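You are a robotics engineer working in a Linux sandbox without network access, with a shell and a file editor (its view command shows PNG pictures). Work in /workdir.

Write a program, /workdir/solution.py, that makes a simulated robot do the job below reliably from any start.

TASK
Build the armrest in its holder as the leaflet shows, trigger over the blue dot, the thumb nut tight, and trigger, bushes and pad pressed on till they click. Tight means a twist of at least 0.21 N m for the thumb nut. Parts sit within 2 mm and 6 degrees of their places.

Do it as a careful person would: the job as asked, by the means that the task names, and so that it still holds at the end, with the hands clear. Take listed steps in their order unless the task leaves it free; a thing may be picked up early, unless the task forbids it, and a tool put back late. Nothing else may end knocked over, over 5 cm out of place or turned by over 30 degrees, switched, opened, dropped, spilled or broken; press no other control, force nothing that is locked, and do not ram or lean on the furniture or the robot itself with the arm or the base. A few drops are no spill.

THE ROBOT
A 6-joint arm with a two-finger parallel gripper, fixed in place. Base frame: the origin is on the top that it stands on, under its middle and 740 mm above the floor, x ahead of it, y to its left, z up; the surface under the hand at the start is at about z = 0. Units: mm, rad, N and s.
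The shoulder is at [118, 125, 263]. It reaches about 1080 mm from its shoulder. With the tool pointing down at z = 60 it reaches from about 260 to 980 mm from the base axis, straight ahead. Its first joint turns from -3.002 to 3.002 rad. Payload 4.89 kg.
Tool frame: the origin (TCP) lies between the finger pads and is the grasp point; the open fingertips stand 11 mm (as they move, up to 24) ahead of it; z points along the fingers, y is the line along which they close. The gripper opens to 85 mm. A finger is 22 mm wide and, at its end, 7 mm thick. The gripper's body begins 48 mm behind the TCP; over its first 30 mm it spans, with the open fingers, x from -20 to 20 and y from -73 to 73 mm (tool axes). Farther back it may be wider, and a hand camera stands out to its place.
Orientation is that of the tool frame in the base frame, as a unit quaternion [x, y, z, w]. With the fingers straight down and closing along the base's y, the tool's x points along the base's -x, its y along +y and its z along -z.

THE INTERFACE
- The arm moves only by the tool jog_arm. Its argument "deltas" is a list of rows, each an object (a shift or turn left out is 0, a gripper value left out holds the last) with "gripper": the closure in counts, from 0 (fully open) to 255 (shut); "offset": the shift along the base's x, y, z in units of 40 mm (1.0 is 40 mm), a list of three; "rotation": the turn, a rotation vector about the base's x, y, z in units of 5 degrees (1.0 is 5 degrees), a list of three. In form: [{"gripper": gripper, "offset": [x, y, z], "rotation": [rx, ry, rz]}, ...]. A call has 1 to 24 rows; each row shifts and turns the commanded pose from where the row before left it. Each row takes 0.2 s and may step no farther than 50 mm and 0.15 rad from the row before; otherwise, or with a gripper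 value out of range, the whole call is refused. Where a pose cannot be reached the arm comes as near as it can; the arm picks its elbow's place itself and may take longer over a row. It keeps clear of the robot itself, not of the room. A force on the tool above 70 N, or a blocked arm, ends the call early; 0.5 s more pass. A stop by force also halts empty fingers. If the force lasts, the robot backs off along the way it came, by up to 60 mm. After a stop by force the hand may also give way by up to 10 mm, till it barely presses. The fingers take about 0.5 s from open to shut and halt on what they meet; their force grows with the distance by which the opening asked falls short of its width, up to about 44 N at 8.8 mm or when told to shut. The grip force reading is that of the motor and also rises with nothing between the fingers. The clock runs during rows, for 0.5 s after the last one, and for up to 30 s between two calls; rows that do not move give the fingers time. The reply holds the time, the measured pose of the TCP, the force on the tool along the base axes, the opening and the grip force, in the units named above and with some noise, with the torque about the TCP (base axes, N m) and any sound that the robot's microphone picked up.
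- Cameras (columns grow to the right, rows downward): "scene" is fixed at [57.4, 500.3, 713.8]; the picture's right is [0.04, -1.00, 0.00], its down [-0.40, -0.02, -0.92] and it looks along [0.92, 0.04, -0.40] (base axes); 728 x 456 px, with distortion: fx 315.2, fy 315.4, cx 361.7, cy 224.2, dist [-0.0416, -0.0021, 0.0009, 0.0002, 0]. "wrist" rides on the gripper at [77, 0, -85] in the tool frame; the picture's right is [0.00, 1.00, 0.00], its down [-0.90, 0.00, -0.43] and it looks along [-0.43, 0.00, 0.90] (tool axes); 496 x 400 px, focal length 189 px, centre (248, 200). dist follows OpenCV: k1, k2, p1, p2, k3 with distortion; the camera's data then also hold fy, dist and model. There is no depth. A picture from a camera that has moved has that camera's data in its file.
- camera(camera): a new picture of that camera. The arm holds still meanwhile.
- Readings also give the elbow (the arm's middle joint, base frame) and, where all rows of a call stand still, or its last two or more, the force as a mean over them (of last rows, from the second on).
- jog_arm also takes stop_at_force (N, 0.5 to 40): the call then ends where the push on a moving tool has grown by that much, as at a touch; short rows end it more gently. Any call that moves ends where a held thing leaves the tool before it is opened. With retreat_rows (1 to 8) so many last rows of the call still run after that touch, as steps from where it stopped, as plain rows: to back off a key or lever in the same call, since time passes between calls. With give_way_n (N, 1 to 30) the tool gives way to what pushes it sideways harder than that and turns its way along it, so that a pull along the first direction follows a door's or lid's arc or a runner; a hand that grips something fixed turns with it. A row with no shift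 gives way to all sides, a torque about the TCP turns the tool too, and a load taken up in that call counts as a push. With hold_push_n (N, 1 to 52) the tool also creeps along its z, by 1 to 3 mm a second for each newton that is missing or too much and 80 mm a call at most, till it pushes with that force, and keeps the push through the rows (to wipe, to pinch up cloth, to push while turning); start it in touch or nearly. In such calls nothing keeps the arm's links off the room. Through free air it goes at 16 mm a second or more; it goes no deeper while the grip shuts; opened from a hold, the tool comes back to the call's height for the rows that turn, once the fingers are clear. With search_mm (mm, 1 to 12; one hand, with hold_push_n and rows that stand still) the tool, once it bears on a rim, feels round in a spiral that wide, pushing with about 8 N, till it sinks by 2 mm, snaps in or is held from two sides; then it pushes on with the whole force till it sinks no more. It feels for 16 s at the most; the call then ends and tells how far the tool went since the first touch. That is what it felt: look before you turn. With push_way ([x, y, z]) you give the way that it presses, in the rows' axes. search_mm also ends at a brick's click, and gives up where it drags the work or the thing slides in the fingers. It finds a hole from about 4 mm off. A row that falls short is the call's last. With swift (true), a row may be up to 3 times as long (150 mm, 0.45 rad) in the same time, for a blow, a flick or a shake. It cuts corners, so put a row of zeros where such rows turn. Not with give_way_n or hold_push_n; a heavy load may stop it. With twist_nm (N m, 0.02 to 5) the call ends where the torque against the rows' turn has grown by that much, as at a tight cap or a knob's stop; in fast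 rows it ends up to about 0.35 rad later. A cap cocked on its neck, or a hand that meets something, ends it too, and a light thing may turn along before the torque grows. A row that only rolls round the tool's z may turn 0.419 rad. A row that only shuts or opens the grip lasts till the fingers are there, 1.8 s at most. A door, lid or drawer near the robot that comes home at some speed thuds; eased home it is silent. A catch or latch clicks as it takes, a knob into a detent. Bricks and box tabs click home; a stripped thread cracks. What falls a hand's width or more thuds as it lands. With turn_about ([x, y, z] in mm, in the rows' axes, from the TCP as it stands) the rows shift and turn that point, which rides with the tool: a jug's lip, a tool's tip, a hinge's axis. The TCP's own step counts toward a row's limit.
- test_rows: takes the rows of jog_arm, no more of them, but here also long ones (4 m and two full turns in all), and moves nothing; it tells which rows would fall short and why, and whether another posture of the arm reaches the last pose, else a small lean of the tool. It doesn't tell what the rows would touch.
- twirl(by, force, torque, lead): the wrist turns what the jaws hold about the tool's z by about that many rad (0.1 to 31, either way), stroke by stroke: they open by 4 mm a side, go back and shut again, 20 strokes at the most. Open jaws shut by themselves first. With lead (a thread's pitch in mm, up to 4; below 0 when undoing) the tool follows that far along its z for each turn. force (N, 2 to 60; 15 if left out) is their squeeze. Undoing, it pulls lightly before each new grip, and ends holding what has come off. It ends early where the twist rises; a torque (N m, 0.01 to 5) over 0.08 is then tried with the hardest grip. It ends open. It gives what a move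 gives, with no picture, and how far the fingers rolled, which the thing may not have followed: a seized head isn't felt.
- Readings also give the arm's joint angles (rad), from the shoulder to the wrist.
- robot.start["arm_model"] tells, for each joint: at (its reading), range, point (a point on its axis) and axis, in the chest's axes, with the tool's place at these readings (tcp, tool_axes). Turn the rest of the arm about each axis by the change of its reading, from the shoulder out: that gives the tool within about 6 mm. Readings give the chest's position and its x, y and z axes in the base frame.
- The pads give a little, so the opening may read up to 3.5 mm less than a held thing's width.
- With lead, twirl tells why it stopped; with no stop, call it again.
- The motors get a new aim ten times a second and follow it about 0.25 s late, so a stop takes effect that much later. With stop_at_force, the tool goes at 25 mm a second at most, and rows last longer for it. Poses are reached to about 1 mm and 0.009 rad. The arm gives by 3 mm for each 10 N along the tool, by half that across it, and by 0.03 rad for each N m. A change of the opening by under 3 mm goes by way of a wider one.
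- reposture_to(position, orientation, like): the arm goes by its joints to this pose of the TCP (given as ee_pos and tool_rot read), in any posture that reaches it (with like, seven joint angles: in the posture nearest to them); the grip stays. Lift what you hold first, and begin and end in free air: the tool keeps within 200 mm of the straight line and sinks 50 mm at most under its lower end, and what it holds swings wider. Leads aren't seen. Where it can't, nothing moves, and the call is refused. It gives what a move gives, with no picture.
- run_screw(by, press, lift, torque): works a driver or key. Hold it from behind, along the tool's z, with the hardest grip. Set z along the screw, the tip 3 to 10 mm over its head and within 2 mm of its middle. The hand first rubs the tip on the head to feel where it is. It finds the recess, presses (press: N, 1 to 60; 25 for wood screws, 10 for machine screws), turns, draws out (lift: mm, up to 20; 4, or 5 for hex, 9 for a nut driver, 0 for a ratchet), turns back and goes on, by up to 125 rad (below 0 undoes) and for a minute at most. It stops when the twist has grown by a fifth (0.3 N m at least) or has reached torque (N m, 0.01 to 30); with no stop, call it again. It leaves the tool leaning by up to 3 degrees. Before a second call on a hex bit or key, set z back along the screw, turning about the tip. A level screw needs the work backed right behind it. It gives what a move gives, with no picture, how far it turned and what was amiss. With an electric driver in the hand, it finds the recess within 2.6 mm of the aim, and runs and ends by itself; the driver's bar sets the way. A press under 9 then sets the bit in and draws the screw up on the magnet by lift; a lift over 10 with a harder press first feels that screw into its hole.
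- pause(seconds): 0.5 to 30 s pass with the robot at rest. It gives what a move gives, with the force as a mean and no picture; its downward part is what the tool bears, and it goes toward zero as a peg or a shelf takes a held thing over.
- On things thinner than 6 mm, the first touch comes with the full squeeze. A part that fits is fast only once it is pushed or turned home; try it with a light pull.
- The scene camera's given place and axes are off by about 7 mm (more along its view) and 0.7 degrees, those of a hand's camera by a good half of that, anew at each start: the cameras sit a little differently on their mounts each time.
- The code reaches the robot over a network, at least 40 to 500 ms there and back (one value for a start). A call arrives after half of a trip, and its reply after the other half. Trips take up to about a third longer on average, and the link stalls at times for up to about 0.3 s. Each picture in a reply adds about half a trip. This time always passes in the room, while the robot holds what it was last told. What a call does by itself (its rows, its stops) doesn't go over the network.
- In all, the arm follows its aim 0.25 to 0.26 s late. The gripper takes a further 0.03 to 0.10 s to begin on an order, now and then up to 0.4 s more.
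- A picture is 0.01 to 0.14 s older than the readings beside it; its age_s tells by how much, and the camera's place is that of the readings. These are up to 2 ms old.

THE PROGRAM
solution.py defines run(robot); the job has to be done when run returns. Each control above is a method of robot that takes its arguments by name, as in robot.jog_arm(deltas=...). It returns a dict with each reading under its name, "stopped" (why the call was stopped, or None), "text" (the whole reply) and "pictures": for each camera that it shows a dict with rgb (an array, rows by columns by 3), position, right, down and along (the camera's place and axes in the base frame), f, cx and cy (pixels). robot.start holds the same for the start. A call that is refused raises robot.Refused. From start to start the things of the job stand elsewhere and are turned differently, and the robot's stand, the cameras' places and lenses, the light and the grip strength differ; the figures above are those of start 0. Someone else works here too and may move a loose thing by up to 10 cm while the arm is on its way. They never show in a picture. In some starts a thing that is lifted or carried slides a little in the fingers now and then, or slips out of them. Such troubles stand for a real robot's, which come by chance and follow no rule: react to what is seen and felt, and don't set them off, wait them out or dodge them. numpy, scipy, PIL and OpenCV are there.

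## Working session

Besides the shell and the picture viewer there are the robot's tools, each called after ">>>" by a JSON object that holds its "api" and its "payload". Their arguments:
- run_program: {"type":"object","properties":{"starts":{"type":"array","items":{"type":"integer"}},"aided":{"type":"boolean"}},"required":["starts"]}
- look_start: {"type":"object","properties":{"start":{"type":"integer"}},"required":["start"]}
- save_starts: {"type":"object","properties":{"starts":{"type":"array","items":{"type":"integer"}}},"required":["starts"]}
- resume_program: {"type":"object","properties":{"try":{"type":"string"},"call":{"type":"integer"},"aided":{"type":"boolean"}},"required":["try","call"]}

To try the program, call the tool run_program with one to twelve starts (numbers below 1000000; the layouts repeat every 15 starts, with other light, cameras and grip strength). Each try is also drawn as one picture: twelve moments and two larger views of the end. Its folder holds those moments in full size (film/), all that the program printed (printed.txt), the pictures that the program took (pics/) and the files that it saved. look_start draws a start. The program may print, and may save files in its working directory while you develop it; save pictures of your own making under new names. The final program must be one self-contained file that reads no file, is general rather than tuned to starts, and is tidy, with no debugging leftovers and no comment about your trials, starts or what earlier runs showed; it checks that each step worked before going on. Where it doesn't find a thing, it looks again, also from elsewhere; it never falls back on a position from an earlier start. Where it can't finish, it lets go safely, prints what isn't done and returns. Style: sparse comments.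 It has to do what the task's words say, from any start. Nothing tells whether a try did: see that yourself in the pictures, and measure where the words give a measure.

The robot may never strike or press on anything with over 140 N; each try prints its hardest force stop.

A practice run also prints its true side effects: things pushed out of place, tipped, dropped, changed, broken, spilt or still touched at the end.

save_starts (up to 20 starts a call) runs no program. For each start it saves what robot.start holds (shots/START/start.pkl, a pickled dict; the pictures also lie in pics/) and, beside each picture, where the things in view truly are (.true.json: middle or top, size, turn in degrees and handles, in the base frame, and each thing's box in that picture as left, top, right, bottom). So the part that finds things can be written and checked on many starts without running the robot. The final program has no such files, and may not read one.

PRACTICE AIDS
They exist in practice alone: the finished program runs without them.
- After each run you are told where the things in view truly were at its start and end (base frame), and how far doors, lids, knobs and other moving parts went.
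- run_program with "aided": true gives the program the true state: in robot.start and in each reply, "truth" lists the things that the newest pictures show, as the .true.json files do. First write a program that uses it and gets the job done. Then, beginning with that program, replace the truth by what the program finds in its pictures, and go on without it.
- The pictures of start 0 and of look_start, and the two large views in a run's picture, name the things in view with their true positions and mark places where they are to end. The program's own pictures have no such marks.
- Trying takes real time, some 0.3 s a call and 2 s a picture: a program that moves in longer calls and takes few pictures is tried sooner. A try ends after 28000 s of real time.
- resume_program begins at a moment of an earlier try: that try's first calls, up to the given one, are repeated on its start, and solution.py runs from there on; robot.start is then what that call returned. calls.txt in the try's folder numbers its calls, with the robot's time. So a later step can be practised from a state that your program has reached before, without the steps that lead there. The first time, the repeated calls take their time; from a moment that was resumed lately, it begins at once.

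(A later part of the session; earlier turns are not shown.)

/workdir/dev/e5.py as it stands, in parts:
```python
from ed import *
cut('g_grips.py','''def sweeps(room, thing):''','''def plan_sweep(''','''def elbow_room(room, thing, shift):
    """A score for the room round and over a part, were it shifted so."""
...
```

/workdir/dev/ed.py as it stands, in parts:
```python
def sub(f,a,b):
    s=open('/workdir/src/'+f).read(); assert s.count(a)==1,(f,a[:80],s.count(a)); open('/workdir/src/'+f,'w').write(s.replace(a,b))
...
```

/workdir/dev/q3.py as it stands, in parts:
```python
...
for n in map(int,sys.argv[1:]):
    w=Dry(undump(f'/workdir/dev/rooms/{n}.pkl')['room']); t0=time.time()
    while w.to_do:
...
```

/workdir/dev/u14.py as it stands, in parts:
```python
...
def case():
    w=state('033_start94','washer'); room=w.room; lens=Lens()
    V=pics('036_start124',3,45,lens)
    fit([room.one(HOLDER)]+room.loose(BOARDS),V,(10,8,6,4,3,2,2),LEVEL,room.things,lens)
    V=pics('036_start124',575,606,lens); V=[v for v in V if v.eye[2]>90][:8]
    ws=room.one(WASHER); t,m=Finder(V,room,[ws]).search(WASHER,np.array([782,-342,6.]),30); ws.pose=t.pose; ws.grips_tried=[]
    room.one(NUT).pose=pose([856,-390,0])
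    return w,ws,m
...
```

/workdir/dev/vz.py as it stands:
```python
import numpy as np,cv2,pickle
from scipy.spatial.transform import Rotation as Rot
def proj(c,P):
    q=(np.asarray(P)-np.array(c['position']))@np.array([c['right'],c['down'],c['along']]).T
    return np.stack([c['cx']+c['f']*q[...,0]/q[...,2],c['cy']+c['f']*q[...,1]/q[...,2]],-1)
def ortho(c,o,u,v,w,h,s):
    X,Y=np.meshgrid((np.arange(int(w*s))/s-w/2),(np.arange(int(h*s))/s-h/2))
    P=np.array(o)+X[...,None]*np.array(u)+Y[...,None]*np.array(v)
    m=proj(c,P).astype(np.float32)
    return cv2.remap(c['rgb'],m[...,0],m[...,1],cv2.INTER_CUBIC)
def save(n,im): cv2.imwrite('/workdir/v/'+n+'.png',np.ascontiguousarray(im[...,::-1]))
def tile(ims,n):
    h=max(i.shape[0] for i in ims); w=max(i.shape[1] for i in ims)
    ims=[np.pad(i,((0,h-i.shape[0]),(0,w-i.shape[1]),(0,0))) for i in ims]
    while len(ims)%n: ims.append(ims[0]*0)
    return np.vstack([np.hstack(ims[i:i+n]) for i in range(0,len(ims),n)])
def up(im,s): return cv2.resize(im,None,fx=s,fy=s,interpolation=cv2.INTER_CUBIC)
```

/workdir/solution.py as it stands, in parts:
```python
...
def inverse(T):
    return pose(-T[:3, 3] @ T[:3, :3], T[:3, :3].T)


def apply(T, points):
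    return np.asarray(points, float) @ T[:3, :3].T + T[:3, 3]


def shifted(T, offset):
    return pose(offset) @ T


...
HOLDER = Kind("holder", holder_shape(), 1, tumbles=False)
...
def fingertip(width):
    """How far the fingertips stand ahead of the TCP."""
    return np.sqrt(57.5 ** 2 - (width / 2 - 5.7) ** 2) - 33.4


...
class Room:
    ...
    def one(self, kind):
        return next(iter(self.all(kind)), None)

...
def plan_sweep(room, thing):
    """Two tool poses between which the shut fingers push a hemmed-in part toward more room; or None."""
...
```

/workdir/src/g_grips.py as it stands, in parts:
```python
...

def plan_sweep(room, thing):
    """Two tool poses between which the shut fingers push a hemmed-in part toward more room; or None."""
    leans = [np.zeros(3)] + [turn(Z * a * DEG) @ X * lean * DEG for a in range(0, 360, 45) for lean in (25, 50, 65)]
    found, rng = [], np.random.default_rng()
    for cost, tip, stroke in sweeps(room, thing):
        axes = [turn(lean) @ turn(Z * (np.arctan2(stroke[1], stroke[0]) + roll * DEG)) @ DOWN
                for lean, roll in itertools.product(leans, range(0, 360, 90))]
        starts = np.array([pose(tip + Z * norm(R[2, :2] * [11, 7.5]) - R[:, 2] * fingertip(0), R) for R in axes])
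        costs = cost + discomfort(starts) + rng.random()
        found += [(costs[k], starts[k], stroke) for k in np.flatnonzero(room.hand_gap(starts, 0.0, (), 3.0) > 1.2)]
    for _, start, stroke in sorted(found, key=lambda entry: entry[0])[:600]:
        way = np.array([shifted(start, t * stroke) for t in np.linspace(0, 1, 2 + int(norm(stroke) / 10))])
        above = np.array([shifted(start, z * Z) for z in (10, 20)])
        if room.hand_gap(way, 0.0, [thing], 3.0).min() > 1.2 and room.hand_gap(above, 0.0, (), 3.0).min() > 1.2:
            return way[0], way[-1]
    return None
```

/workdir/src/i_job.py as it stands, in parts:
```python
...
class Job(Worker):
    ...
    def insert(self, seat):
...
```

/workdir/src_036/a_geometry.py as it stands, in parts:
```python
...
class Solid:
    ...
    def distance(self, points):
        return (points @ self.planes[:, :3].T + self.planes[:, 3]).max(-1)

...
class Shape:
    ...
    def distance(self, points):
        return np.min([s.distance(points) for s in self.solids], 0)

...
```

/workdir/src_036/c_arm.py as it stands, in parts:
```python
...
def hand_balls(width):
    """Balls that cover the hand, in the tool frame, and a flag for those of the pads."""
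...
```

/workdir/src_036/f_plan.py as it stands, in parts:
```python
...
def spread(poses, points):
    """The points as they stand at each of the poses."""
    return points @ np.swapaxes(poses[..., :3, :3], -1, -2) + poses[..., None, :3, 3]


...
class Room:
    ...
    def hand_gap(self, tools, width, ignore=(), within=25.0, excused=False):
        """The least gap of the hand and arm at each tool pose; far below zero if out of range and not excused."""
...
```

```bash
cd /workdir; cat src/b_parts.py; cat src/c_arm.py
```

```text
# ---------------------------------------------------------------- the things of the job
# A part's frame has its origin under its middle and z up, as it is built in. The holder's x
# points at the blue dot and the sleeve's x at the trigger's window.

BOARD_TOP = 12.0
PEG_TOP = 24.0
HOLDER_PLATE_TOP = 8.0
SOCKET_TOP = 40.0
HEAD_TOP = 87.0
STUD_TOP = 112.0
WINDOW_X, PLUNGER_X, PIN_X, DOT_X = 80.0, 28.0, 50.0, 47.0


def block(x0, x1, y0, y1, z0, z1, colour=None):
    return prism(rectangle(x1 - x0, y1 - y0, (x0 + x1) / 2, (y0 + y1) / 2), z0, z1, colour)


def peg(radius, x, y, z0, z1, colour=None):
    return prism(circle(radius, x, y, 12), z0, z1, colour)


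def disc(radius, height, bore, colour):
    rims = [mark(circle(bore, count=16), height), mark(circle(bore, count=16), 0, -1)]
    return Shape([prism(circle(radius, count=28), 0.2, height - 0.1, colour)], rims, 2.0)


def column_shape():
    body, end = rectangle(45.6, 20.8, radius=3), rectangle(42.6, 17.8, radius=1.5)
    notches = [(np.array([[-6, 10.4 * side, z + rim], [6, 10.4 * side, z + rim]]), Y * side)
               for side in (-1, 1) for z in range(30, 91, 10) for rim in (-1.2, 1.2)]
    return Shape([loft([(end, 0), (body, 1.5), (body, 118.5), (end, 120)], "steel")], notches)


def sleeve_shape():
    bars = [(68, 73.6, -14, 14), (86.4, 92, -14, 14), (73.6, 86.4, -14, -8.35), (73.6, 86.4, 8.35, 14)]
    solids = [prism(rectangle(57.4, 33.3, radius=4), 0, 72, "black"),
              block(-44.8, 68, -21.8, 21.8, 72, HEAD_TOP, "black"),
              peg(4, 0, 0, HEAD_TOP, STUD_TOP - 0.7, "steel")]
    solids += [block(*bar, 72, HEAD_TOP, "black") for bar in bars]
    return Shape(solids, [mark(circle(6.25, x), HEAD_TOP) for x in (-PLUNGER_X, PLUNGER_X)])


def trigger_shape():
    return Shape([prism(rectangle(11.6, 15.5), 0.3, 35, "blue"),
                  prism(rectangle(17.7, 23.5, radius=2.5), 35, 42.7, "blue")], spacing=2.0)


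def plunger_shape():
    ball = loft([(circle(3.3, count=10), 12), (circle(2.3, count=10), 14), (circle(1, count=10), 15)], "steel")
    return Shape([prism(circle(5.9, count=20), 0.3, 12, "brass"), ball], spacing=1.5)


def plate_shape():
    holes = [mark(circle(r, x, count=14), z, up) for r, x in [(3.95, -PLUNGER_X), (4.55, 0), (3.95, PLUNGER_X)]
             for z, up in [(7, 1), (0.2, -1)]]
    pins = [peg(4, x, 0, 7, 17.6, "steel") for x in (-PIN_X, PIN_X)]
    return Shape([block(-65, 65, -22, 22, 0.2, 7, "steel")] + pins, holes)


def pad_shape():
    steps = np.linspace(0, np.pi / 2, 4)
    levels = [(3 - 3 * np.sin(a), 3 - 3 * np.cos(a)) for a in steps]
    levels += [(10 - 10 * np.cos(a), 19 + 10 * np.sin(a)) for a in steps]
    body = loft([(rectangle(220 - 2 * i, 56 - 2 * i, radius=21 - i), z) for i, z in levels], "black")
    return Shape([body], [mark(rectangle(130, 30), 0, -1)], 5.0)


def holder_shape():
    solids = [block(-69.7, 69.7, -41.9, 41.9, 0.3, HOLDER_PLATE_TOP, "steel"),
              prism(rectangle(64.3, 39.3, radius=1.5), HOLDER_PLATE_TOP, SOCKET_TOP, "steel")]
    solids += [peg(4.9, x, y, HOLDER_PLATE_TOP, 10.3, "steel") for x in (-59, 59) for y in (-31.5, 31.5)]
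    marks = [mark(circle(8, DOT_X), HOLDER_PLATE_TOP), mark(rectangle(49.5, 24.5), SOCKET_TOP)]
    return Shape(solids, marks, 4.0)


def parts_board_shape():
    solids = [block(-125, 125, -115, 115, 0.7, 11.5, "wood"), block(-101.5, -78.5, -93.5, -66.5, 11.5, 28, "wood")]
    for x, y, radius, shoulder, top in [(-90, -5, 7, 24, 28), (-30, -5, 8, 18, 23), (30, -5, 8, 18, 27),
                                        (90, -5, 8, 18, 27), (90, -80, 9.5, 24, 29)]:
        solids += [peg(radius, x, y, 11.5, shoulder, "wood"), peg(3.4, x, y, shoulder, top, "wood")]
    for side in (-1, 1):
        solids += [peg(12, 30 * side, -80, 11.5, 15, "wood"),
                   block(40 * side - 5, 40 * side + 5, 60, 100, 11.5, 24, "wood")]
    return Shape(solids, spacing=6.0)


def sleeve_board_shape():
    return Shape([block(-125, 125, -110, 110, 0.7, 11.5, "wood"), block(56, 114, 43.5, 76.5, 11.5, 37, "wood")],
                 [mark(rectangle(48, 23, 85, 60), 37)], 6.0)


def leaflet_shape():
    return Shape([Solid([[x, y, z] for x in (-210, 210) for y, z in [(-96, 0), (56, 265), (60, 263), (96, 0)]],
                        "paper")], spacing=12.0)


def rest_poses(shape, symmetry, reversible):
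    """The ways in which a shape can lie on the table, the upright one first."""
    volumes = [solid.hull.volume for solid in shape.solids]
    centre = np.average([solid.middle for solid in shape.solids], 0, volumes)
    hull, found = Solid(shape.corners), {}
    for plane in sorted(hull.planes, key=lambda plane: (round(plane[2], 3), -abs(plane[:2]).max())):
        down, height = plane[:3], -(centre @ plane[:3] + plane[3])
        R = turn_between(down, -Z)
        foot = (hull.corners[np.abs(hull.corners @ down + plane[3]) < 0.05] - centre) @ R.T
        if -ConvexHull(foot[:, :2]).equations[:, 2].max() > 0.1 * height:
            x, y, z = np.round(down, 1)
            key = {0: (), 1: (x, y), 2: (abs(x), abs(y))}[symmetry] + (abs(z) if reversible else z,)
            found.setdefault(key, pose(height * Z - R @ centre, R))
    return list(found.values())


class Kind:
    """A sort of thing. Its symmetry is 1, 2 (a half turn about z) or 0 (round)."""

    def __init__(self, name, shape, symmetry, reversible=False, tumbles=True):
        self.name, self.shape, self.symmetry, self.reversible = name, shape, symmetry, reversible
        self.colour = shape.solids[0].colour
        self.rests = rest_poses(shape, symmetry, reversible) if tumbles else [pose(-shape.middle * [1, 1, 0])]
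        turns = np.linspace(0, 2 * np.pi, symmetry or 24, endpoint=False)
        self.flip = turned(np.eye(4), X * np.pi, shape.solids[0].middle)
        self.twins = np.array([pose(R=turn(Z * a)) @ T for T in [np.eye(4), self.flip][:1 + reversible] for a in turns])


COLUMN = Kind("column", column_shape(), 2, reversible=True)
SLEEVE = Kind("sleeve", sleeve_shape(), 1)
TRIGGER = Kind("trigger", trigger_shape(), 2)
PLUNGER = Kind("ball plunger", plunger_shape(), 0)
RING = Kind("glide ring", disc(17.9, 4, 4.6, "white"), 0, reversible=True)
PLATE = Kind("swivel plate", plate_shape(), 2)
WASHER = Kind("washer", disc(11.8, 2.5, 4.8, "steel"), 0, reversible=True)
NUT = Kind("thumb nut", disc(14, 12, 4.6, "brass"), 0)
BUSH = Kind("pad bush", disc(14.9, 16, 4.4, "orange"), 0)
PAD = Kind("arm pad", pad_shape(), 2)
PAD.rests[-1][2, 3] -= 2.5  # on its back it sinks into its soft top
PARTS = [COLUMN, SLEEVE, TRIGGER, PLUNGER, RING, PLATE, WASHER, NUT, BUSH, PAD]
SLABS = [PLATE, PAD]
TWO_FACED = [NUT, BUSH]  # they look alike from both ends, but may catch only one way up

HOLDER = Kind("holder", holder_shape(), 1, tumbles=False)
PARTS_BOARD = Kind("parts board", parts_board_shape(), 1, tumbles=False)
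SLEEVE_BOARD = Kind("sleeve board", sleeve_board_shape(), 1, tumbles=False)
BOARDS = [PARTS_BOARD, SLEEVE_BOARD]
LEAFLET = Kind("leaflet", leaflet_shape(), 1, tumbles=False)
TIN = Kind("grease tin", Shape([prism(circle(44), 0, 72, "tin")], spacing=6.0), 0, tumbles=False)
CARTON = Kind("carton", Shape([block(-70, 70, -50, 50, 0, 70, "wood")], spacing=6.0), 2, tumbles=False)
STRAYS = [TIN, CARTON]
BYSTANDERS = [LEAFLET] + STRAYS
STAND = Kind("robot stand", Shape([block(-108, 165, -221, 128, 62, 101, "black"), peg(32, -75, -172, 101, 1200)],
                                  spacing=100.0), 1, tumbles=False)


class Thing:
    def __init__(self, kind, T):
        self.kind, self.shape, self.pose = kind, kind.shape, T
        self.built_in, self.moves, self.grips_tried = False, 0, []

    @property
    def middle(self):
        return apply(self.pose, self.shape.middle)

    @property
    def up(self):
        return self.pose[:3, 2]

    @property
    def corners(self):
        return apply(self.pose, self.shape.corners)

    def distance(self, points, within=25.0):
        """Distance of each point from the thing; exact only up to the given range."""
        result = np.full(len(points), float(within))
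        local = apply(inverse(self.pose), points)
        near = np.flatnonzero(((local > self.shape.low - within) & (local < self.shape.high + within)).all(1))
        local = local[near]
        for solid in self.shape.solids if len(near) else []:
            close = norm(local - solid.middle) < solid.radius + within
            if close.any():
                result[near[close]] = np.minimum(result[near[close]], solid.distance(local[close]))
        return result

    def span(self, places):
        """The thing's lowest and highest z over each place; the wrong way round where it is not there."""
        low, high = np.full(len(places), np.inf), np.full(len(places), -np.inf)
        for solid in self.shape.solids:
            normals = solid.planes[:, :3] @ self.pose[:3, :3].T
            rise = np.where(np.abs(normals[:, 2]) < 1e-6, 1e-6, normals[:, 2])
            z = (normals @ self.pose[:3, 3] - solid.planes[:, 3] - places[:, :2] @ normals[:, :2].T) / rise
            bottom, top = z[:, rise < 0].max(1), z[:, rise > 0].min(1)
            hit = top > bottom
            low[hit], high[hit] = np.minimum(low, bottom)[hit], np.maximum(high, top)[hit]
        return low, high

    def hides(self, points, eye):
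        back = inverse(self.pose)
        return self.shape.hides(apply(back, points), apply(back, eye))


# ---------------------------------------------------------------- the arm and its hand

SHOULDER = np.array([60.0, 0.0, 263.0])
UPPER_ARM, FOREARM, SIDE_STEP, WRIST_LINK, HAND_LENGTH = 425.0, 392.0, 134.0, 100.0, 242.0
JOINT_LOW = np.array([-2.3, -1.2, 0.13, -0.9, 0.35, -2.95])
JOINT_HIGH = np.array([2.3, 1.9, 2.84, 4.4, 2.79, 2.95])
DOWN = np.diag([-1.0, 1.0, -1.0])
CAMERA_MOUNT = pose([77, 0, -85], turn(Z * 90 * DEG) @ turn(-X * 25.5 * DEG))
OPENINGS = ([0, 60, 120, 170, 200, 215, 235, 255], [85.0, 65.2, 45.0, 27.9, 18.0, 13.1, 6.2, 0.0])
WIDE = 85.0


def spin(axis, angles):
    """Rotation matrices about one base axis, for an array of angles."""
    i, j = (axis + 1) % 3, (axis + 2) % 3
    R = np.zeros(np.shape(angles) + (3, 3))
    R[..., axis, axis] = 1
    R[..., i, i] = R[..., j, j] = np.cos(angles)
    R[..., j, i] = np.sin(angles)
    R[..., i, j] = -np.sin(angles)
    return R


def joints_for(T):
    """Joint angles for one or many tool poses, elbow up; NaN where out of reach."""
    R = T[..., :3, :3]
    w = T[..., :3, 3] - HAND_LENGTH * R[..., 2] - SHOULDER
    with np.errstate(invalid="ignore"):
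        reach = np.sqrt(w[..., 0] ** 2 + w[..., 1] ** 2 - SIDE_STEP ** 2)
        pan = np.arctan2(w[..., 1], w[..., 0]) - np.arctan2(SIDE_STEP, reach)
        M = spin(2, -pan) @ R
        sway = np.arcsin(np.clip(-M[..., 1, 2], -1, 1))
        pitch = np.arctan2(-M[..., 0, 2], -M[..., 2, 2])
        N = np.swapaxes(spin(1, pitch) @ spin(0, -sway) @ DOWN, -1, -2) @ M
        u, v = reach - WRIST_LINK * np.cos(pitch), w[..., 2] + WRIST_LINK * np.sin(pitch)
    elbow = np.arccos(np.clip((u * u + v * v - UPPER_ARM ** 2 - FOREARM ** 2) / (2 * UPPER_ARM * FOREARM), -1, 1))
    lift = np.arctan2(u, v) - np.arctan2(FOREARM * np.sin(elbow), UPPER_ARM + FOREARM * np.cos(elbow))
    return np.stack([pan, lift, elbow, lift + elbow - pitch, sway + np.pi / 2,
                     np.arctan2(N[..., 1, 0], N[..., 0, 0])], -1)


def allowed(q):
    pitch = q[..., 1] + q[..., 2] - q[..., 3]
    return ((q > JOINT_LOW) & (q < JOINT_HIGH)).all(-1) & (pitch > -1.6) & (pitch < 1.0)


def arm_chain(q):
    """The tool pose and the elbow, forearm end, wrist corner and wrist centre, for joint angles."""
    pan, lift, bend, wrist, sway, roll = np.moveaxis(q, -1, 0)
    pitch, zero = lift + bend - wrist, np.zeros_like(pan)
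    elbow = UPPER_ARM * np.stack([np.sin(lift), zero, np.cos(lift)], -1)
    end = elbow + FOREARM * np.stack([np.sin(lift + bend), zero, np.cos(lift + bend)], -1)
    corner = end + SIDE_STEP * Y
    centre = corner + WRIST_LINK * np.stack([np.cos(pitch), zero, -np.sin(pitch)], -1)
    base = spin(2, pan)
    places = np.stack([elbow, end, corner, centre], -2) @ np.swapaxes(base, -1, -2) + SHOULDER
    T = np.zeros(pan.shape + (4, 4))
    T[..., :3, :3] = base @ spin(1, pitch) @ spin(0, np.pi / 2 - sway) @ DOWN @ spin(2, roll)
    T[..., :3, 3] = places[..., 3, :] + HAND_LENGTH * T[..., :3, 2]
    T[..., 3, 3] = 1
    return T, places


def arm_balls(q):
    """Balls that cover the forearm and the wrist."""
    elbow, end, corner, centre = np.moveaxis(arm_chain(q)[1], -2, 0)
    centres = [elbow + (end - elbow) * t for t in np.linspace(0, 1, 9)]
    centres += [end + (corner - end) * t for t in (-0.15, 0.35, 0.7, 1.0)]
    centres += [corner + (centre - corner) * t for t in (-0.2, 0.5)] + [elbow + corner - end]
    return np.stack(centres, -2), np.array([66] + [50] * 8 + [52, 48, 48, 52] + [50, 48, 70], float)


def fingertip(width):
    """How far the fingertips stand ahead of the TCP."""
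    return np.sqrt(57.5 ** 2 - (width / 2 - 5.7) ** 2) - 33.4


def finger_joints(width):
    """The inner knuckle, the outer knuckle and the driver's end of one finger, as (y, z)."""
    tip = fingertip(width)
    swing = np.arctan2(tip + 33.4, width / 2 - 5.7) - np.arctan2(44, 37)
    driver = [30.6 + 31.5 * np.cos(swing) + 3.7 * np.sin(swing), -83.5 + 31.5 * np.sin(swing) - 3.7 * np.cos(swing)]
    return np.array([[width / 2 + 7.5, tip - 44.5], [width / 2 + 25.5, tip - 51], driver])


@functools.lru_cache(64)
def hand_balls(width):
    """Balls that cover the hand, in the tool frame, and a flag for those of the pads."""
    half, tip = width / 2, fingertip(width)
    inner, outer, driver = finger_joints(width)
    pad = [(x, half + y, tip, 0) for x in (-11, -5.5, 0, 5.5, 11) for y in (0, 7.5)]
    pad += [(x, half + 3.75, tip - z, 3.75) for x in (-7.4, -2.5, 2.5, 7.4) for z in (3.75, 9, 15, 21, 27, 34)]
    finger = [(x, half + y, tip - z, 4) for x in (-3.7, 3.7) for y, z in [(7.5, 8), (9, 15), (10, 23), (10.5, 32)]]
    for t in np.linspace(0, 1, 5):
        finger += [(x * (8 + 4.5 * min(1, 3 * t)), *(inner + t * ([13.2, -77.5] - inner)), 7) for x in (-1, 0, 1)]
        finger += [(x, *(outer + t * (driver - outer)), 7.5) for x in (-6.5, 6.5)]
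    finger += [(0, *((inner + outer) / 2), 8), (0, *((driver + [30.6, -83.5]) / 2), 12)]
    body = [(x, y, -57, 9) for x in (-8, 8) for y in (-12, 0, 12)] + [(0, y, -76, 24) for y in (-14, 14)]
    body += [(0, 0, z, 41) for z in (-112, -135)] + [(0, 0, z, 44) for z in (-165, -195, -225, -255)]
    body += [(83, 0, -95, 27), (55, 0, -112, 11)] + [(-41, y, z, 17) for y in (-14, 14) for z in (-86, -112)]
    one_side = np.array(pad + finger)
    balls = np.vstack([one_side, one_side * [1, -1, 1, 1], body])
    is_pad = np.arange(len(one_side)) < len(pad)
    return balls[:, :3], balls[:, 3], np.concatenate([is_pad, is_pad, np.zeros(len(body), bool)])


def hand_outlines(width):
    """Corner sets of the convex pieces of the hand that its camera sees."""
    half, tip = width / 2, fingertip(width)
    inner, outer, driver = finger_joints(width)

    def link(ends):
        return np.array([[s * x, y, z] for (cy, cz), x in ends for y, z in circle(6, cy, cz, 8) for s in (-1, 1)])

    pieces = [np.array(list(itertools.product((-11, 11), (half, half + 7.5), (tip - 37.5, tip)))),
              np.array([[x, half + y, tip - z] for x in (-7.5, 7.5) for y, z in [(7, 2), (11, 2), (15, 25), (7, 42)]]),
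              link([(inner, 14), (inner + 0.25 * ([13.2, -77.5] - inner), 19.5), ((13.2, -77.5), 19.5)]),
              link([(outer, 13.5), (driver, 13.5)]), link([(inner, 8), (outer, 8), (driver, 8)])]
    body = np.array([[12, -18, -48], [12, 18, -48], [12, -32, -62], [12, 32, -62], [30, -35, -85], [30, 35, -85]])
    return pieces + [p * [1, -1, 1] for p in pieces] + [body]


def counts_for(width):
    return int(round(np.interp(width, OPENINGS[1][::-1], OPENINGS[0][::-1])))


class Setback(Exception):
    """A step did not go as planned."""


class Arm:
    """Moves the robot and keeps its newest readings, in the frame of the hand camera's data.
    It also listens for a catch: a snap leaves that fast, a pop loose."""

    def __init__(self, robot):
        self.robot = robot
        self.counts = 0
        self.offsets = []
        self.offset = np.zeros(3)
        self.catch = None
        self.note(robot.start)

    def note(self, reply):
        self.reply = reply
        self.tool = pose(reply["ee_pos"] + self.offset, Rotation.from_quat(reply["tool_rot"]).as_matrix())
        self.force = np.array(reply.get("mean force", reply["ft_force"]))
        self.width = reply["width"]
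        self.stopped = reply["stopped"] or ("out of reach" if "out of reach" in reply["text"] else None)

    def call(self, control, **arguments):
        try:
            reply = getattr(self.robot, control)(**arguments)
        except self.robot.Refused as refusal:
            raise Setback(f"{control} was refused: {refusal}") from refusal
        heard = reply["text"].partition("heard:")[2].partition("\n")[0]
        for sound in re.findall("snap|click|pop", heard):
            self.catch = "loose" if sound == "pop" else "fast"
        return reply

    @property
    def place(self):
        return self.tool[:3, 3]

    def picture(self):
        picture = self.call("camera", camera="wrist")["pictures"]["wrist"]
        stated = np.array(picture["position"]) - self.tool[:3, :3] @ CAMERA_MOUNT[:3, 3]
        self.offsets.append(stated - self.reply["ee_pos"])
        self.offset = np.median(self.offsets, 0)
        self.tool[:3, 3] = self.reply["ee_pos"] + self.offset
        return picture

    def row(self, shift=(0, 0, 0), rotation=(0, 0, 0)):
        return {"gripper": self.counts, "offset": [float(v) / 40 for v in shift],
                "rotation": [float(v) / (5 * DEG) for v in rotation]}

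    def rows_through(self, poses, step=45.0, angle=0.14):
        rows = []
        for a, b in zip([self.tool] + list(poses), poses):
            shift, rotation = b[:3, 3] - a[:3, 3], turn_of(b[:3, :3] @ a[:3, :3].T)
            count = int(np.ceil(max(norm(shift) / step, norm(rotation) / angle, 1e-3)))
            rows += [self.row(shift / count, rotation / count)] * count
        return rows

    def run(self, rows, **options):
        """Runs the rows and tells whether all of them ran."""
        for i in range(0, len(rows), 24):
            self.note(self.call("jog_arm", deltas=rows[i:i + 24], **options))
            if self.stopped:
                return False
        return True

    def move(self, goal, step=45.0, rest=0, **options):
        return self.run(self.rows_through([goal], step) + [self.row()] * rest, **options)

    def shift(self, offset, step=45.0, rest=0, **options):
        return self.move(shifted(self.tool, offset), step, rest, **options)

    def rest(self, rows=3, **options):
        return self.run([self.row()] * rows, **options)

    def settle(self, goal):
        """Creeps up to a pose. Each move ends a little at random, so later steps are damped more."""
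        for gain in (1.0, 0.5, 0.35):
            shift, rotation = goal[:3, 3] - self.place, turn_of(goal[:3, :3] @ self.tool[:3, :3].T)
            gain = 1.0 if norm(shift) > 2.5 else gain
            nearer = shifted(turned(self.tool, gain * rotation, self.place), gain * shift)
            self.move(nearer, step=10, rest=int(gain == 1))

    def relax(self):
        """Gives way till nothing presses on the tool."""
        for _ in range(3):
            push = np.where(np.abs(self.force) > [1.5, 1.5, 2.5], self.force, 0) * [0.15, 0.15, 0.33]
            push[2] = max(push[2], 0)
            if not push.any():
                break
            self.run([self.row(push), self.row(), self.row()])

    def twirl(self, **options):
        self.note(self.call("twirl", **options))
        self.counts = counts_for(self.width)

    def open_to(self, width):
        self.counts = counts_for(width)
        self.rest(1)
```

```bash
cd /workdir; d=runs/035_start115; ls $d; cat $d/printed.txt | head -40; grep -n "^def run" $d/solution.py; tail -n 90 $d/solution.py; cat dev/u12.py; sed -n '540,640p' runs/036_start124/calls.txt | cut -c1-150
```

```text
calls.txt
ck_284.pkl
ck_414.pkl
ck_502.pkl
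ck_533.pkl
ck_564.pkl
ck_595.pkl
ck_875.pkl
ck_908.pkl
ck_939.pkl
film
film.png
log.txt
o288_recog.png
o298_recog.png
o302_recog.png
o316_load.png
o325_recog.png
o339_load.png
o348_recog.png
o361_load.png
o363_load.png
o376_sits.png
o385_recog.png
o400_load.png
o402_load.png
o413_sits.png
o418_recog.png
o441_recog.png
o445_sits.png
o450_recog.png
o463_load.png
o472_recog.png
o485_load.png
o487_load.png
o501_sits.png
o506_recog.png
o519_load.png
o521_load.png
o532_sits.png
o537_recog.png
o550_load.png
o552_load.png
o563_sits.png
o568_recog.png
o581_load.png
o583_load.png
o594_sits.png
o605_recog.png
o618_load.png
o620_load.png
o637_load.png
o639_load.png
o653_load.png
o655_load.png
o667_load.png
o676_sits.png
o680_recog.png
o693_load.png
o707_recog.png
o720_load.png
o729_recog.png
o742_load.png
o744_load.png
o756_load.png
o765_sits.png
o769_recog.png
o783_load.png
o792_recog.png
o806_load.png
o815_recog.png
o838_recog.png
o842_sits.png
o846_recog.png
o859_load.png
o861_load.png
o874_sits.png
o879_recog.png
o892_load.png
o894_load.png
o907_sits.png
o912_recog.png
o925_load.png
o927_load.png
o938_sits.png
o948_recog.png
o962_load.png
o964_load.png
o978_sits.png
pics
printed.txt
solution.py
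ball plunger@824 Setback: the ball plunger slipped out of the fingers.
ball plunger@981 glide ring@1023 swivel plate@1068 washer@1108 Setback: the thumb nut does not catch.
Setback: the thumb nut does not catch.
Setback: the thumb nut slipped out of the fingers.
thumb nut@1793 pad bush@1837 pad bush@1880 arm pad@1939 The armrest is built.
cpu 81
2657:def run(robot):
2808:def run(robot):
def pp(T):
    return f"{np.round(T[:3,3],2).tolist()} up{np.round(np.degrees(T[:2,2]),1).tolist()}{'+' if T[2,2]>0 else '-'} yaw{np.degrees(np.arctan2(T[1,0],T[0,0])):.1f}"
def overlay(things,views,name,others=(),scale=3,half=70):
    ims=[]
    for v in views:
        c=v.project(things[0].middle); r=int(max(half/2,things[0].shape.radius*v.f/norm(v.eye-things[0].middle)*1.2+8)); sc=400/(2*r)
        M=np.array([[sc,0,200-sc*c[0]],[0,sc,200-sc*c[1]]]); im=cv2.warpAffine(v.rgb,M,(400,400),flags=cv2.INTER_CUBIC)
        for t in things:
            _,P=edge_points(t,v,others)
            for p in (v.project(P) if len(P) else []): cv2.circle(im,tuple(np.round((p*sc+M[:,2])*8).astype(int)),6,(255,0,0) if t is things[0] else (255,255,0),-1,cv2.LINE_AA,3)
        ims.append(im)
    cv2.imwrite(name+'.png',np.hstack(ims)[...,::-1])

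_RESUME=None
def _desc(a):
    if isinstance(a,Thing): return f'<{a.kind.name} {pp(a.pose)}>'
    if isinstance(a,Kind): return a.name
    if isinstance(a,Seat): return f'seat({a.kind.name},{a.x})'
    if isinstance(a,Plan):
        g=a.grip; s=a.start@g.pose; e=a.goal@g.pose
        ln=lambda T: round(np.degrees(np.arccos(np.clip(-T[2,2],-1,1))))
        return f'Plan(c{a.cost:.1f} w{g.width} pt{g.point.tolist()} tcp{np.round(g.pose[:3,3],1).tolist()} lean{ln(s)}/{ln(e)} open{a.opening}/{a.release} goal{pp(a.goal)})'
    if isinstance(a,np.ndarray): return pp(a) if a.shape==(4,4) else str(np.round(a,1).tolist()) if a.size<7 else f'arr{a.shape}'
    if isinstance(a,(list,tuple)): return f'[{len(a)}]' if len(a)>3 or any(isinstance(x,View) for x in a) else '['+','.join(_desc(x) for x in a)+']'
    if isinstance(a,(float,np.floating)): return f'{a:.2f}'
    if isinstance(a,(int,bool,str,np.bool_)) or a is None: return str(a)
    return type(a).__name__
_DEPTH=[0]
def _trace(owner,name,after=None,quiet=False):
    f=getattr(owner,name) if not isinstance(owner,dict) else owner[name]
    def g(*a,**k):
        args=a[1:] if not isinstance(owner,dict) else a
        if not quiet: log('  '*_DEPTH[0]+f'> {name}',' '.join(_desc(x) for x in args))
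        _DEPTH[0]+=1; t0=_tm.process_time()
        try: r=f(*a,**k)
        except Setback as e:
            _DEPTH[0]-=1; log('  '*_DEPTH[0]+f'! {name} SETBACK {e}'); raise
        except Exception as e:
            _DEPTH[0]-=1
            if not getattr(e,'seen',0): e.seen=1; log('!! BUG',_tb.format_exc()); print('BUG',name,repr(e)[:100])
            raise
        _DEPTH[0]-=1
        x=after(r,*a) if after else ''
        log('  '*_DEPTH[0]+f'< {name}',_desc(r),x or '',f'cpu{_tm.process_time()-t0:.0f}')
        return r
    if isinstance(owner,dict): owner[name]=g
    else: setattr(owner,name,g)
def _n(w): return '%03d'%w.arm.robot.n
def _a_recog(r,w,t,*a):
    views=_LAST[0]
    overlay([t],views,f'o{_n(w)}_recog',w.room.things); return _desc(t)+f' support {edge_support(t,views,w.room.things):.2f}'
def _a_load(r,w):
    t,h=w.load; overlay([t],[r],f'o{_n(w)}_load',w.room.things); return f'held {pp(h)} nominal {pp(inverse(w.plan.grip.pose))} support {edge_support(t,[r],w.room.things):.2f}'
def _a_sits(r,w,t,seat,*a):
    overlay([t],_LAST[0],f'o{_n(w)}_sits',w.room.things); return _desc(t)+' off'+str(np.round(t.middle-apply(w.place_of(seat),t.shape.middle),1).tolist())+f' support {edge_support(t,_LAST[0],w.room.things):.2f}'
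_LAST=[None]
def _a_around(r,*a): _LAST[0]=r
def _a_survey(r,w):
    log('walls',w.room.walls,'lens',w.lens.correction[:3,3])
    for t in w.room.things: log('   ',_desc(t))
def _a_step(r,w,seat):
    print(f'{seat.kind.name}@{w.arm.reply["clock"]:.0f}',end=' ')
for _nm in 'draw_in push study take put_down set_aside clear_way seek insert feel_in press_home tighten try_step recover clear_site let_go lose undone comes_free turn_back'.split():
    if hasattr(Job,_nm): _trace(Job,_nm)
_trace(Job,'recognise',_a_recog,True); _trace(Finder,'search',None,True); _trace(Job,'check_load',_a_load,True); _trace(Job,'sits',_a_sits); _trace(Job,'survey',_a_survey)
_trace(Job,'look_around',_a_around,True); _trace(Job,'plan_build',None,True); _trace(Job,'height',None,True)
_trace(Job,'follow',lambda r,w,b,*a:_desc(b),True); _trace(Job,'find_dot',lambda r,w,*a:f'{w.dot_seen} '+_desc(w.room.one(HOLDER)),True)
_trace(globals(),'plan_aside',None,True)
_do=Job.do_step
def _do_step(w,seat):
    w.arm.rest(1); p,w.plan=w.plan,None; todo=w.to_do; w.to_do=[LEAFLET_STEPS.index(s) for s in todo]; la=w.lost_at; w.lost_at={}
    gs,w.goes=w.goes,None; dn=w.done; w.done=[(t,LEAFLET_STEPS.index(s)) for t,s in dn]
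    checkpoint(w,seat.kind.name); w.to_do=todo; w.plan=p; w.lost_at=la; w.goes=gs; w.done=dn
    _do(w,seat); _a_step(None,w,seat)
Job.do_step=_do_step
_run=run
def run(robot):
    try:
        if _RESUME and robot.start.get("clock",1)>0:
            w=restore(_RESUME,robot); w.to_do=[LEAFLET_STEPS[i] for i in w.to_do]; w.goes=collections.Counter(); w.disturbed=w.touched=False; w.gripped=None
            w.done=[(t,LEAFLET_STEPS[i]) for t,i in getattr(w,'done',[])]
            Job.survey=lambda s:None; fd=Job.find_dot; Job.find_dot=lambda s,v: v and fd(s,v)
            Job.__new__=staticmethod(lambda c,*a:w); Job.__init__=lambda s,r:None
            _run(w.robot)
        else: _run(Logged(robot))
    except TimeUp: print('TIME UP')
    except Exception:
        log(_tb.format_exc()); print(_tb.format_exc()[-600:])
    print('cpu',round(_tm.process_time()))
_RESUME='/workdir/runs/034_start115/ck_283.pkl'
from rp import *
def state(run,tag):
    r=Run(run)
    ck=[int(m.group(1)) for l in r.lines if (m:=re.search(r'checkpoint '+tag+r' after call (\d+)',l))][0]
    return r.state(ck)
def pics(run,lo,hi,lens):
    d=f'/workdir/runs/{run}/'
    fs=sorted(glob.glob(d+'pics/*_wrist.png'),key=lambda f:int(f.split('/')[-1].split('_')[0]))
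    calls=[l.split() for l in open(d+'calls.txt') if 'camera' in l]; fs=fs[len(fs)-len(calls):]
    return [loadview(f,lens) for f,c in zip(fs,calls) if lo<=int(c[0])<=hi]
if __name__=='__main__':
    w=state('033_start50','thumb nut'); seat=LEAFLET_STEPS[8]
    for x in w.room.things: print(x.kind.name,S.pp(x.pose),x.built_in)
    n=w.room.one(NUT); w.room.one(PAD).pose=pose([91,-792,0],turn(Z*80*DEG))
    for T in (pose([61,-435,0]),pose([61,-435,0])@NUT.flip):
        n.pose=T; n.grips_tried=[]
        print('build',S._desc(w.plan_build(w.room,n,seat))); print('aside',S._desc(plan_aside(w.room,n)))
    print(free_spots(w.room,n))
540 992.9 s camera
541 1000.7 s jog_arm
542 1001.8 s jog_arm
543 1002.0 s camera
544 1003.2 s jog_arm
545 1005.1 s jog_arm
546 1006.2 s jog_arm
547 1007.1 s jog_arm
548 1008.0 s jog_arm
549 1009.2 s jog_arm
550 1010.5 s jog_arm
551 1011.6 s jog_arm
552 1012.9 s jog_arm
553 1014.5 s jog_arm
554 1015.8 s jog_arm
555 1016.0 s camera
556 1021.8 s jog_arm
557 1023.3 s jog_arm
558 1023.5 s camera
559 1029.7 s jog_arm
560 1029.9 s camera
561 1034.5 s jog_arm
562 1034.6 s camera
563 1042.5 s jog_arm
564 1043.6 s jog_arm
565 1043.8 s camera
566 1045.0 s jog_arm
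567 1046.9 s jog_arm
568 1048.0 s jog_arm
569 1049.0 s jog_arm
570 1049.9 s jog_arm
571 1051.5 s jog_arm
572 1052.6 s jog_arm
573 1054.3 s jog_arm
574 1055.6 s jog_arm
575 1057.0 s jog_arm
576 1058.5 s jog_arm
577 1058.7 s camera
578 1061.8 s jog_arm
579 1061.9 s camera
580 1070.3 s jog_arm
581 1070.6 s camera
582 1079.6 s jog_arm
583 1079.8 s camera
584 1088.7 s jog_arm
585 1092.2 s jog_arm
586 1093.3 s jog_arm
587 1093.4 s camera
588 1094.7 s jog_arm
589 1096.5 s jog_arm
590 1097.6 s jog_arm
591 1098.5 s jog_arm
592 1099.4 s jog_arm
593 1100.8 s jog_arm
594 1101.9 s jog_arm
595 1103.2 s jog_arm
596 1104.5 s jog_arm
597 1105.8 s jog_arm
598 1107.5 s jog_arm
599 1107.7 s camera
600 1113.6 s jog_arm
601 1115.9 s jog_arm
602 1116.0 s camera
603 1123.1 s jog_arm
604 1123.3 s camera
605 1127.7 s jog_arm
606 1127.9 s camera
607 1134.1 s jog_arm
608 1135.4 s jog_arm
609 1135.6 s camera
610 1136.8 s jog_arm
611 1138.7 s jog_arm
612 1139.8 s jog_arm
613 1140.7 s jog_arm
614 1141.6 s jog_arm
615 1142.7 s jog_arm
616 1143.8 s jog_arm
617 1145.3 s jog_arm
618 1146.6 s jog_arm
619 1148.5 s jog_arm
```

```bash
cd /workdir; cat src/f_plan.py | sed -n 1,120p
```

```text
# ---------------------------------------------------------------- planning paths and views

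def spread(poses, points):
    """The points as they stand at each of the poses."""
    return points @ np.swapaxes(poses[..., :3, :3], -1, -2) + poses[..., None, :3, 3]


def skin(shape, spacing=7.0):
    """Points all over a shape."""
    points = [shape.points[::max(1, len(shape.points) // 120)]]
    for solid in shape.solids:
        low, high = solid.corners.min(0), solid.corners.max(0)
        grid = np.array(list(itertools.product(*[np.linspace(a + 0.01, b - 0.01, 2 + int((b - a) / spacing))
                                                 for a, b in zip(low, high)])))
        points.append(grid[(solid.distance(grid) <= 0) & (solid.distance(grid) > -spacing / 2)])
    return np.vstack(points)


SKINS = {kind: skin(kind.shape) for kind in PARTS}
SLIDE, HOVER = 12.0, 25.0


def backed(tools, distance):
    return tools @ pose(-Z * distance)


def line_distance(points, a, b):
    t = np.clip(np.sum((points - a) * (b - a), -1) / np.sum((b - a) ** 2, -1), 0, 1)
    return norm(points - a - t[..., None] * (b - a))


def clear_of_itself(tools, q, width):
    """Whether the hand and the forearm keep as far from the robot's own body as it demands."""
    elbow, end, corner, _ = np.moveaxis(arm_chain(q)[1], -2, 0)[:, :, None]
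    centres, radii, _ = hand_balls(width)
    some = (radii > 10) | (np.arange(len(radii)) % 7 == 0)
    hand, radii, on_camera = spread(tools, centres[some]), radii[some], centres[some, 0] > 50
    arm, thickness = (balls[..., 3:15, :] if balls.ndim > 1 else balls[3:15] for balls in arm_balls(q))
    foot, (plate, pole) = SHOULDER * [1, 1, 0.4], STAND.shape.solids
    spare = [line_distance(arm, foot, SHOULDER) - thickness - 113,
             line_distance(hand, foot, SHOULDER) - radii - 98,
             line_distance(hand, SHOULDER + corner - end, elbow + corner - end) - radii - np.where(on_camera, 88, 98),
             (line_distance(hand, elbow, end) - radii - 92)[:, on_camera],
             plate.distance(hand) - radii - 12, plate.distance(arm) - thickness - 27,
             pole.distance(arm) - thickness - 20]
    return np.hstack(spare).min(1) > 0


class Room:
    """Everything that the robot knows to be around it."""

    def __init__(self):
        self.stand = Thing(STAND, np.eye(4))
        self.things = []
        self.walls = np.zeros((0, 4))
        self.table = None
        self.unknown_below = 0.0

    def all(self, kind):
        return [thing for thing in self.things if thing.kind is kind]

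    def one(self, kind):
        return next(iter(self.all(kind)), None)

    def loose(self, kinds=PARTS):
        return [thing for thing in self.things if thing.kind in kinds and not thing.built_in]

    def changed(self, without=(), adding=()):
        room = copy.copy(self)
        room.things = [thing for thing in self.things if thing not in without] + list(adding)
        return room

    def gaps(self, points, radii, ignore=(), within=25.0):
        """For balls in the base frame, each one's gap to the table, the walls and the things."""
        flat, radii = points.reshape(-1, 3), np.broadcast_to(radii, points.shape[:-1]).ravel()
        reach = within + radii.max()
        distance = np.minimum(flat[:, 2] - self.unknown_below, reach)
        for wall in self.walls:
            distance = np.minimum(distance, flat @ wall[:3] + wall[3])
        low, high = flat.min(0) - reach, flat.max(0) + reach
        for thing in self.things + [self.stand]:
            corners = thing.corners
            if thing not in ignore and (corners.max(0) > low).all() and (corners.min(0) < high).all():
                margin = 8.0 if thing.kind in BYSTANDERS else 0.0
                distance = np.minimum(distance, thing.distance(flat, reach + margin) - margin)
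        return np.minimum(distance - radii, within).reshape(points.shape[:-1])

    def hand_gap(self, tools, width, ignore=(), within=25.0, excused=False):
        """The least gap of the hand and arm at each tool pose; far below zero if out of range and not excused."""
        q = joints_for(tools)
        result = np.full(len(tools), -100.0)
        ok = allowed(q)
        ok[ok] = clear_of_itself(tools[ok], q[ok], width)
        ok |= excused & np.isfinite(q).all(1)
        if ok.any():
            centres, radii, _ = hand_balls(width)
            big = radii > 10
            result[ok] = np.minimum.reduce([
                self.gaps(spread(tools[ok], centres[~big]), radii[~big], ignore, within).min(1),
                self.gaps(spread(tools[ok], centres[big]), radii[big], ignore, within + 3).min(1) - 3,
                self.gaps(*arm_balls(q[ok]), ignore, within + 5).min(1) - 5])
        return result

    def gap(self, tools, width, load=None, within=25.0, excused=False):
        """The same with a held part, given as (thing, its pose in the tool frame), which may slide down."""
        if load is None:
            return self.hand_gap(tools, width, (), within, excused)
        thing, held = load
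        points = spread(tools @ held, SKINS[thing.kind])
        part = self.gaps(np.hstack([points, points - SLIDE * Z]), 0.0, [thing], within).min(1)
        return np.minimum(part, self.hand_gap(tools, width, [thing], within, excused))


def joint_line(a, b):
    """Tool poses on the straight line between two sets of joint angles, a row apart."""
    tools = arm_chain(a + np.linspace(0, 1, 12)[:, None] * (b - a))[0]
    swing = max(norm(turn_of(q[:3, :3] @ p[:3, :3].T)) for p, q in zip(tools, tools[1:]))
    count = int(np.ceil(11 * max(norm(np.diff(tools[:, :3, 3], axis=0)).max() / 44, swing / 0.135, 0.01)))
```

```bash
cd /workdir/dev; python3 - <<'E'
import sys; sys.path.insert(0,'/workdir/dev')
from ed import *
sub('g_grips.py','''        if room.hand_gap(way, 0.0, [thing], 3.0).min() > 1.2 and room.hand_gap(above, 0.0, (), 3.0).min() > 1.2:
            return way[0], way[-1]
''','''        meets = (thing.distance(spread(way, centres).reshape(-1, 3)).reshape(len(way), -1) - radii).min() < -2
        if meets and min(room.hand_gap(way, 0.0, [thing], 3.0).min(), room.hand_gap(above, 0.0, (), 3.0).min()) > 1.2:
            return way[0], way[-1]
''')
sub('g_grips.py','''    found, rng = [], np.random.default_rng()
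    for cost, tip, stroke in sweeps''','''    found, rng, (centres, radii, _) = [], np.random.default_rng(), hand_balls(0.0)
    for cost, tip, stroke in sweeps''')
E
./mkd.sh; time python3 u14.py | tail -3; cat u10.py
```

```text
[array([ 7.4, 47. , 10.3]), array([-68.7,  74.7,  10.3])] [-0.3  -0.3  -0.91]
[array([ 5.2, 41.1, 11.4]), array([-70.9,  68.8,  11.4])] [-0.3  -0.3  -0.91]
[array([ 5.2, 41.1, 11.4]), array([-70.9,  68.8,  11.4])] [-0.3  -0.3  -0.91]
# random small parts lying against edges: is there any plan?
from u9 import *
import pickle
def cases(w,kind,n,seed):
    rng=np.random.default_rng(seed); room=w.room
    room.things=[x for x in room.things if x.built_in or x.kind not in PARTS]
    obst=[room.one(HOLDER)]*3+[room.one(PARTS_BOARD)]*2+[room.one(SLEEVE_BOARD)]
    out=[]
    while len(out)<n:
        o=obst[rng.integers(len(obst))]; rests=kind.rests; rest=rests[-1] if kind is PLUNGER and rng.random()<.8 else rests[rng.integers(len(rests))]
        if kind is PLUNGER and rng.random()<.8: rest=min(rests,key=lambda r:abs(r[2,2]))
        on=rng.random()<.3; z=(HOLDER_PLATE_TOP if o.kind is HOLDER else BOARD_TOP)*on
        p=apply(o.pose,np.r_[rng.uniform(o.shape.low[:2]-25*(1-on)+6*on,o.shape.high[:2]+25*(1-on)-6*on),0]); p[2]=z
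        t=Thing(kind,shifted(pose(R=turn(Z*rng.uniform(0,7)))@rest,p))
        P=apply(t.pose,SKINS[kind]); P=P[P[:,2]>z+1.2]
        g=min(x.distance(P).min() for x in room.things)
        if 0<g<1.3 and norm(t.middle[:2])<1000: out.append(t)
    return out
if __name__=='__main__':
    for kind,n in [(PLUNGER,40),(TRIGGER,12),(NUT,10),(WASHER,10),(RING,8),(BUSH,8)]:
        if len(sys.argv)>1 and kind.name.split()[-1] not in sys.argv[1:]: continue
        w=state(); res=[]; t0=time.time()
        for t in cases(w,kind,n,1):
            room=w.room.changed(adding=[t])
            r='a' if plan_aside(room,t) else 'd' if plan_drag(room,t) else 's' if plan_sweep(room,t) else '-'
            res.append(r)
            if r=='-': print('   none',t.middle.round(),t.up.round(2))
        print(kind.name,''.join(res),f'{time.time()-t0:.0f}s',flush=True)
real	0m16.650s
user	0m18.480s
sys	0m0.338s
```

```bash
cd /workdir/dev; cat > u15.py <<'E'
from u14 import *
w,ws,m=case(); room=w.room; H=inverse(room.one(HOLDER).pose)
print('washer',apply(H,ws.middle),H[:3,:3]@ws.up)
for k in range(4):
    p=plan_sweep(room,ws)
    if not p: print(None); continue
    way=np.array([shifted(p[0],t*(p[1][:3,3]-p[0][:3,3])) for t in np.linspace(0,1,9)])
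    c,r,_=hand_balls(0.0)
    d=(ws.distance(spread(way,c).reshape(-1,3)).reshape(len(way),-1)-r)
    print((H@p[0])[:3].round(2).tolist(), apply(H@p[0],[0,0,fingertip(0)]).round(1), apply(H@p[1],[0,0,fingertip(0)]).round(1), d.min(1).round(1))
E
python3 u15.py; grep -n "meets" ../solution.py; head -20 rp.py
```

```text
washer [-18.75470416  49.79692477   5.81833622] [0.02191494 0.39194506 0.91972757]
[[0.34, 0.94, -0.0, 5.25], [0.85, -0.31, -0.42, 51.11], [-0.4, 0.14, -0.91, 33.03]] [ 5.2 41.1 11.4] [-70.9  68.8  11.4] [-19. -19. -19. -19. -19. -19. -19. -19. -19.]
[[-1.0, 0.09, -0.0, 6.59], [0.08, 0.9, -0.42, 57.63], [-0.04, -0.42, -0.91, 31.71]] [ 6.6 47.6 10.1] [-74.1  54.7  10.1] [-19. -19. -19. -19. -19. -19. -19. -19. -19.]
[[0.34, 0.94, -0.0, 5.25], [0.85, -0.31, -0.42, 51.11], [-0.4, 0.14, -0.91, 33.03]] [ 5.2 41.1 11.4] [-70.9  68.8  11.4] [-19. -19. -19. -19. -19. -19. -19. -19. -19.]
[[-1.0, 0.09, -0.0, 6.59], [0.08, 0.9, -0.42, 57.63], [-0.04, -0.42, -0.91, 31.71]] [ 6.6 47.6 10.1] [-74.1  54.7  10.1] [-19. -19. -19. -19. -19. -19. -19. -19. -19.]
1944:        meets = (thing.distance(spread(way, centres).reshape(-1, 3)).reshape(len(way), -1) - radii).min() < -2
1945:        if meets and min(room.hand_gap(way, 0.0, [thing], 3.0).min(), room.hand_gap(above, 0.0, (), 3.0).min()) > 1.2:
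2370:# Where a part goes on its base; the height over its seat at which it meets its hole or pin; the height
2465:        """Lowers the held part to this height over its seat, feeling for the hole if it meets a rim.
# helpers to replay logged looks
import sys,glob,json,re,os; sys.path.insert(0,'/workdir'); sys.path.insert(0,'/workdir/dev')
import solution as S
from solution import *
from vz import save,tile,up,ortho
S.log=lambda *a:None
def loadview(f,lens,width=85.4):
    j=json.load(open(f[:-4]+'.json')); j['rgb']=cv2.imread(f)[...,::-1].copy(); return View(j,lens,width)
class Run:
    def __init__(s,prefix):
        s.d=sorted(glob.glob('/workdir/runs/'+prefix+'*'))[-1]+'/'; s.lines=open(s.d+'log.txt').read().split('\n')
        fs=sorted(glob.glob(s.d+'pics/*_wrist.png'),key=lambda f:int(f.split('/')[-1].split('_')[0]))
        s.cams=[]; w=85.4
        for i,l in enumerate(s.lines):
            m=re.search(r' w([\d.]+) gf',l)
            if m: w=float(m.group(1))
            m=re.match(r'#(\d+) camera',l)
            if m: s.cams.append((i,int(m.group(1)),w))
        s.files=fs[len(fs)-len(s.cams):]
        s.cks=sorted(int(re.search(r'ck_(\d+)',f).group(1)) for f in glob.glob(s.d+'ck_*.pkl'))
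```

```bash
cd /workdir/dev; python3 - <<'E'
import sys; sys.path.insert(0,'/workdir/dev')
from ed import *
sub('g_grips.py','''        meets = (thing.distance(spread(way, centres).reshape(-1, 3)).reshape(len(way), -1) - radii).min() < -2
        if meets and min(room.hand_gap(way, 0.0, [thing], 3.0).min(), room.hand_gap(above, 0.0, (), 3.0).min()) > 1.2:
            return way[0], way[-1]
''','''        if (meets(way, thing) and room.hand_gap(way, 0.0, [thing], 3.0).min() > 1.2
                and room.hand_gap(above, 0.0, (), 3.0).min() > 1.2):
            return way[0], way[-1]
''')
sub('g_grips.py','''    found, rng, (centres, radii, _) = [], np.random.default_rng(), hand_balls(0.0)
    for cost, tip, stroke in sweeps''','''    found, rng = [], np.random.default_rng()
    for cost, tip, stroke in sweeps''')
sub('g_grips.py','''def plan_sweep(room, thing):''','''def meets(tools, thing):
    """Whether the shut fingers would reach well into a part at one of these tool poses."""
    centres, radii, pads = hand_balls(0.0)
    distances = thing.distance(spread(tools, centres[pads]).reshape(-1, 3)).reshape(len(tools), -1)
    return (distances - radii[pads]).min() < -1.5


def plan_sweep(room, thing):''')
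E
./mkd.sh; sed -i 's/c,r,_=hand_balls(0.0)/c,r,pd=hand_balls(0.0); c=c[pd]; r=r[pd]/' u15.py; time python3 u15.py
```

```text
washer [-18.75470416  49.79692477   5.81833622] [0.02191494 0.39194506 0.91972757]
[[-0.98, -0.17, -0.0, -44.1], [-0.11, 0.63, -0.77, 63.58], [0.13, -0.75, -0.64, 24.17]] [-44.1  45.3   8.9] [ 6.1 54.2  8.9] [ 3.  -2.6 -2.  -1.4 -0.9 -1.1 -0.2  0.7  2.6]
[[-0.98, -0.17, -0.0, -44.1], [-0.11, 0.63, -0.77, 63.58], [0.13, -0.75, -0.64, 24.17]] [-44.1  45.3   8.9] [ 6.1 54.2  8.9] [ 3.  -2.6 -2.  -1.4 -0.9 -1.1 -0.2  0.7  2.6]
[[-0.98, -0.17, -0.0, -44.1], [-0.11, 0.63, -0.77, 63.58], [0.13, -0.75, -0.64, 24.17]] [-44.1  45.3   8.9] [ 6.1 54.2  8.9] [ 3.  -2.6 -2.  -1.4 -0.9 -1.1 -0.2  0.7  2.6]
[[-0.98, -0.17, -0.0, -44.1], [-0.11, 0.63, -0.77, 63.58], [0.13, -0.75, -0.64, 24.17]] [-44.1  45.3   8.9] [ 6.1 54.2  8.9] [ 3.  -2.6 -2.  -1.4 -0.9 -1.1 -0.2  0.7  2.6]
real	0m19.294s
user	0m21.301s
sys	0m0.355s
```

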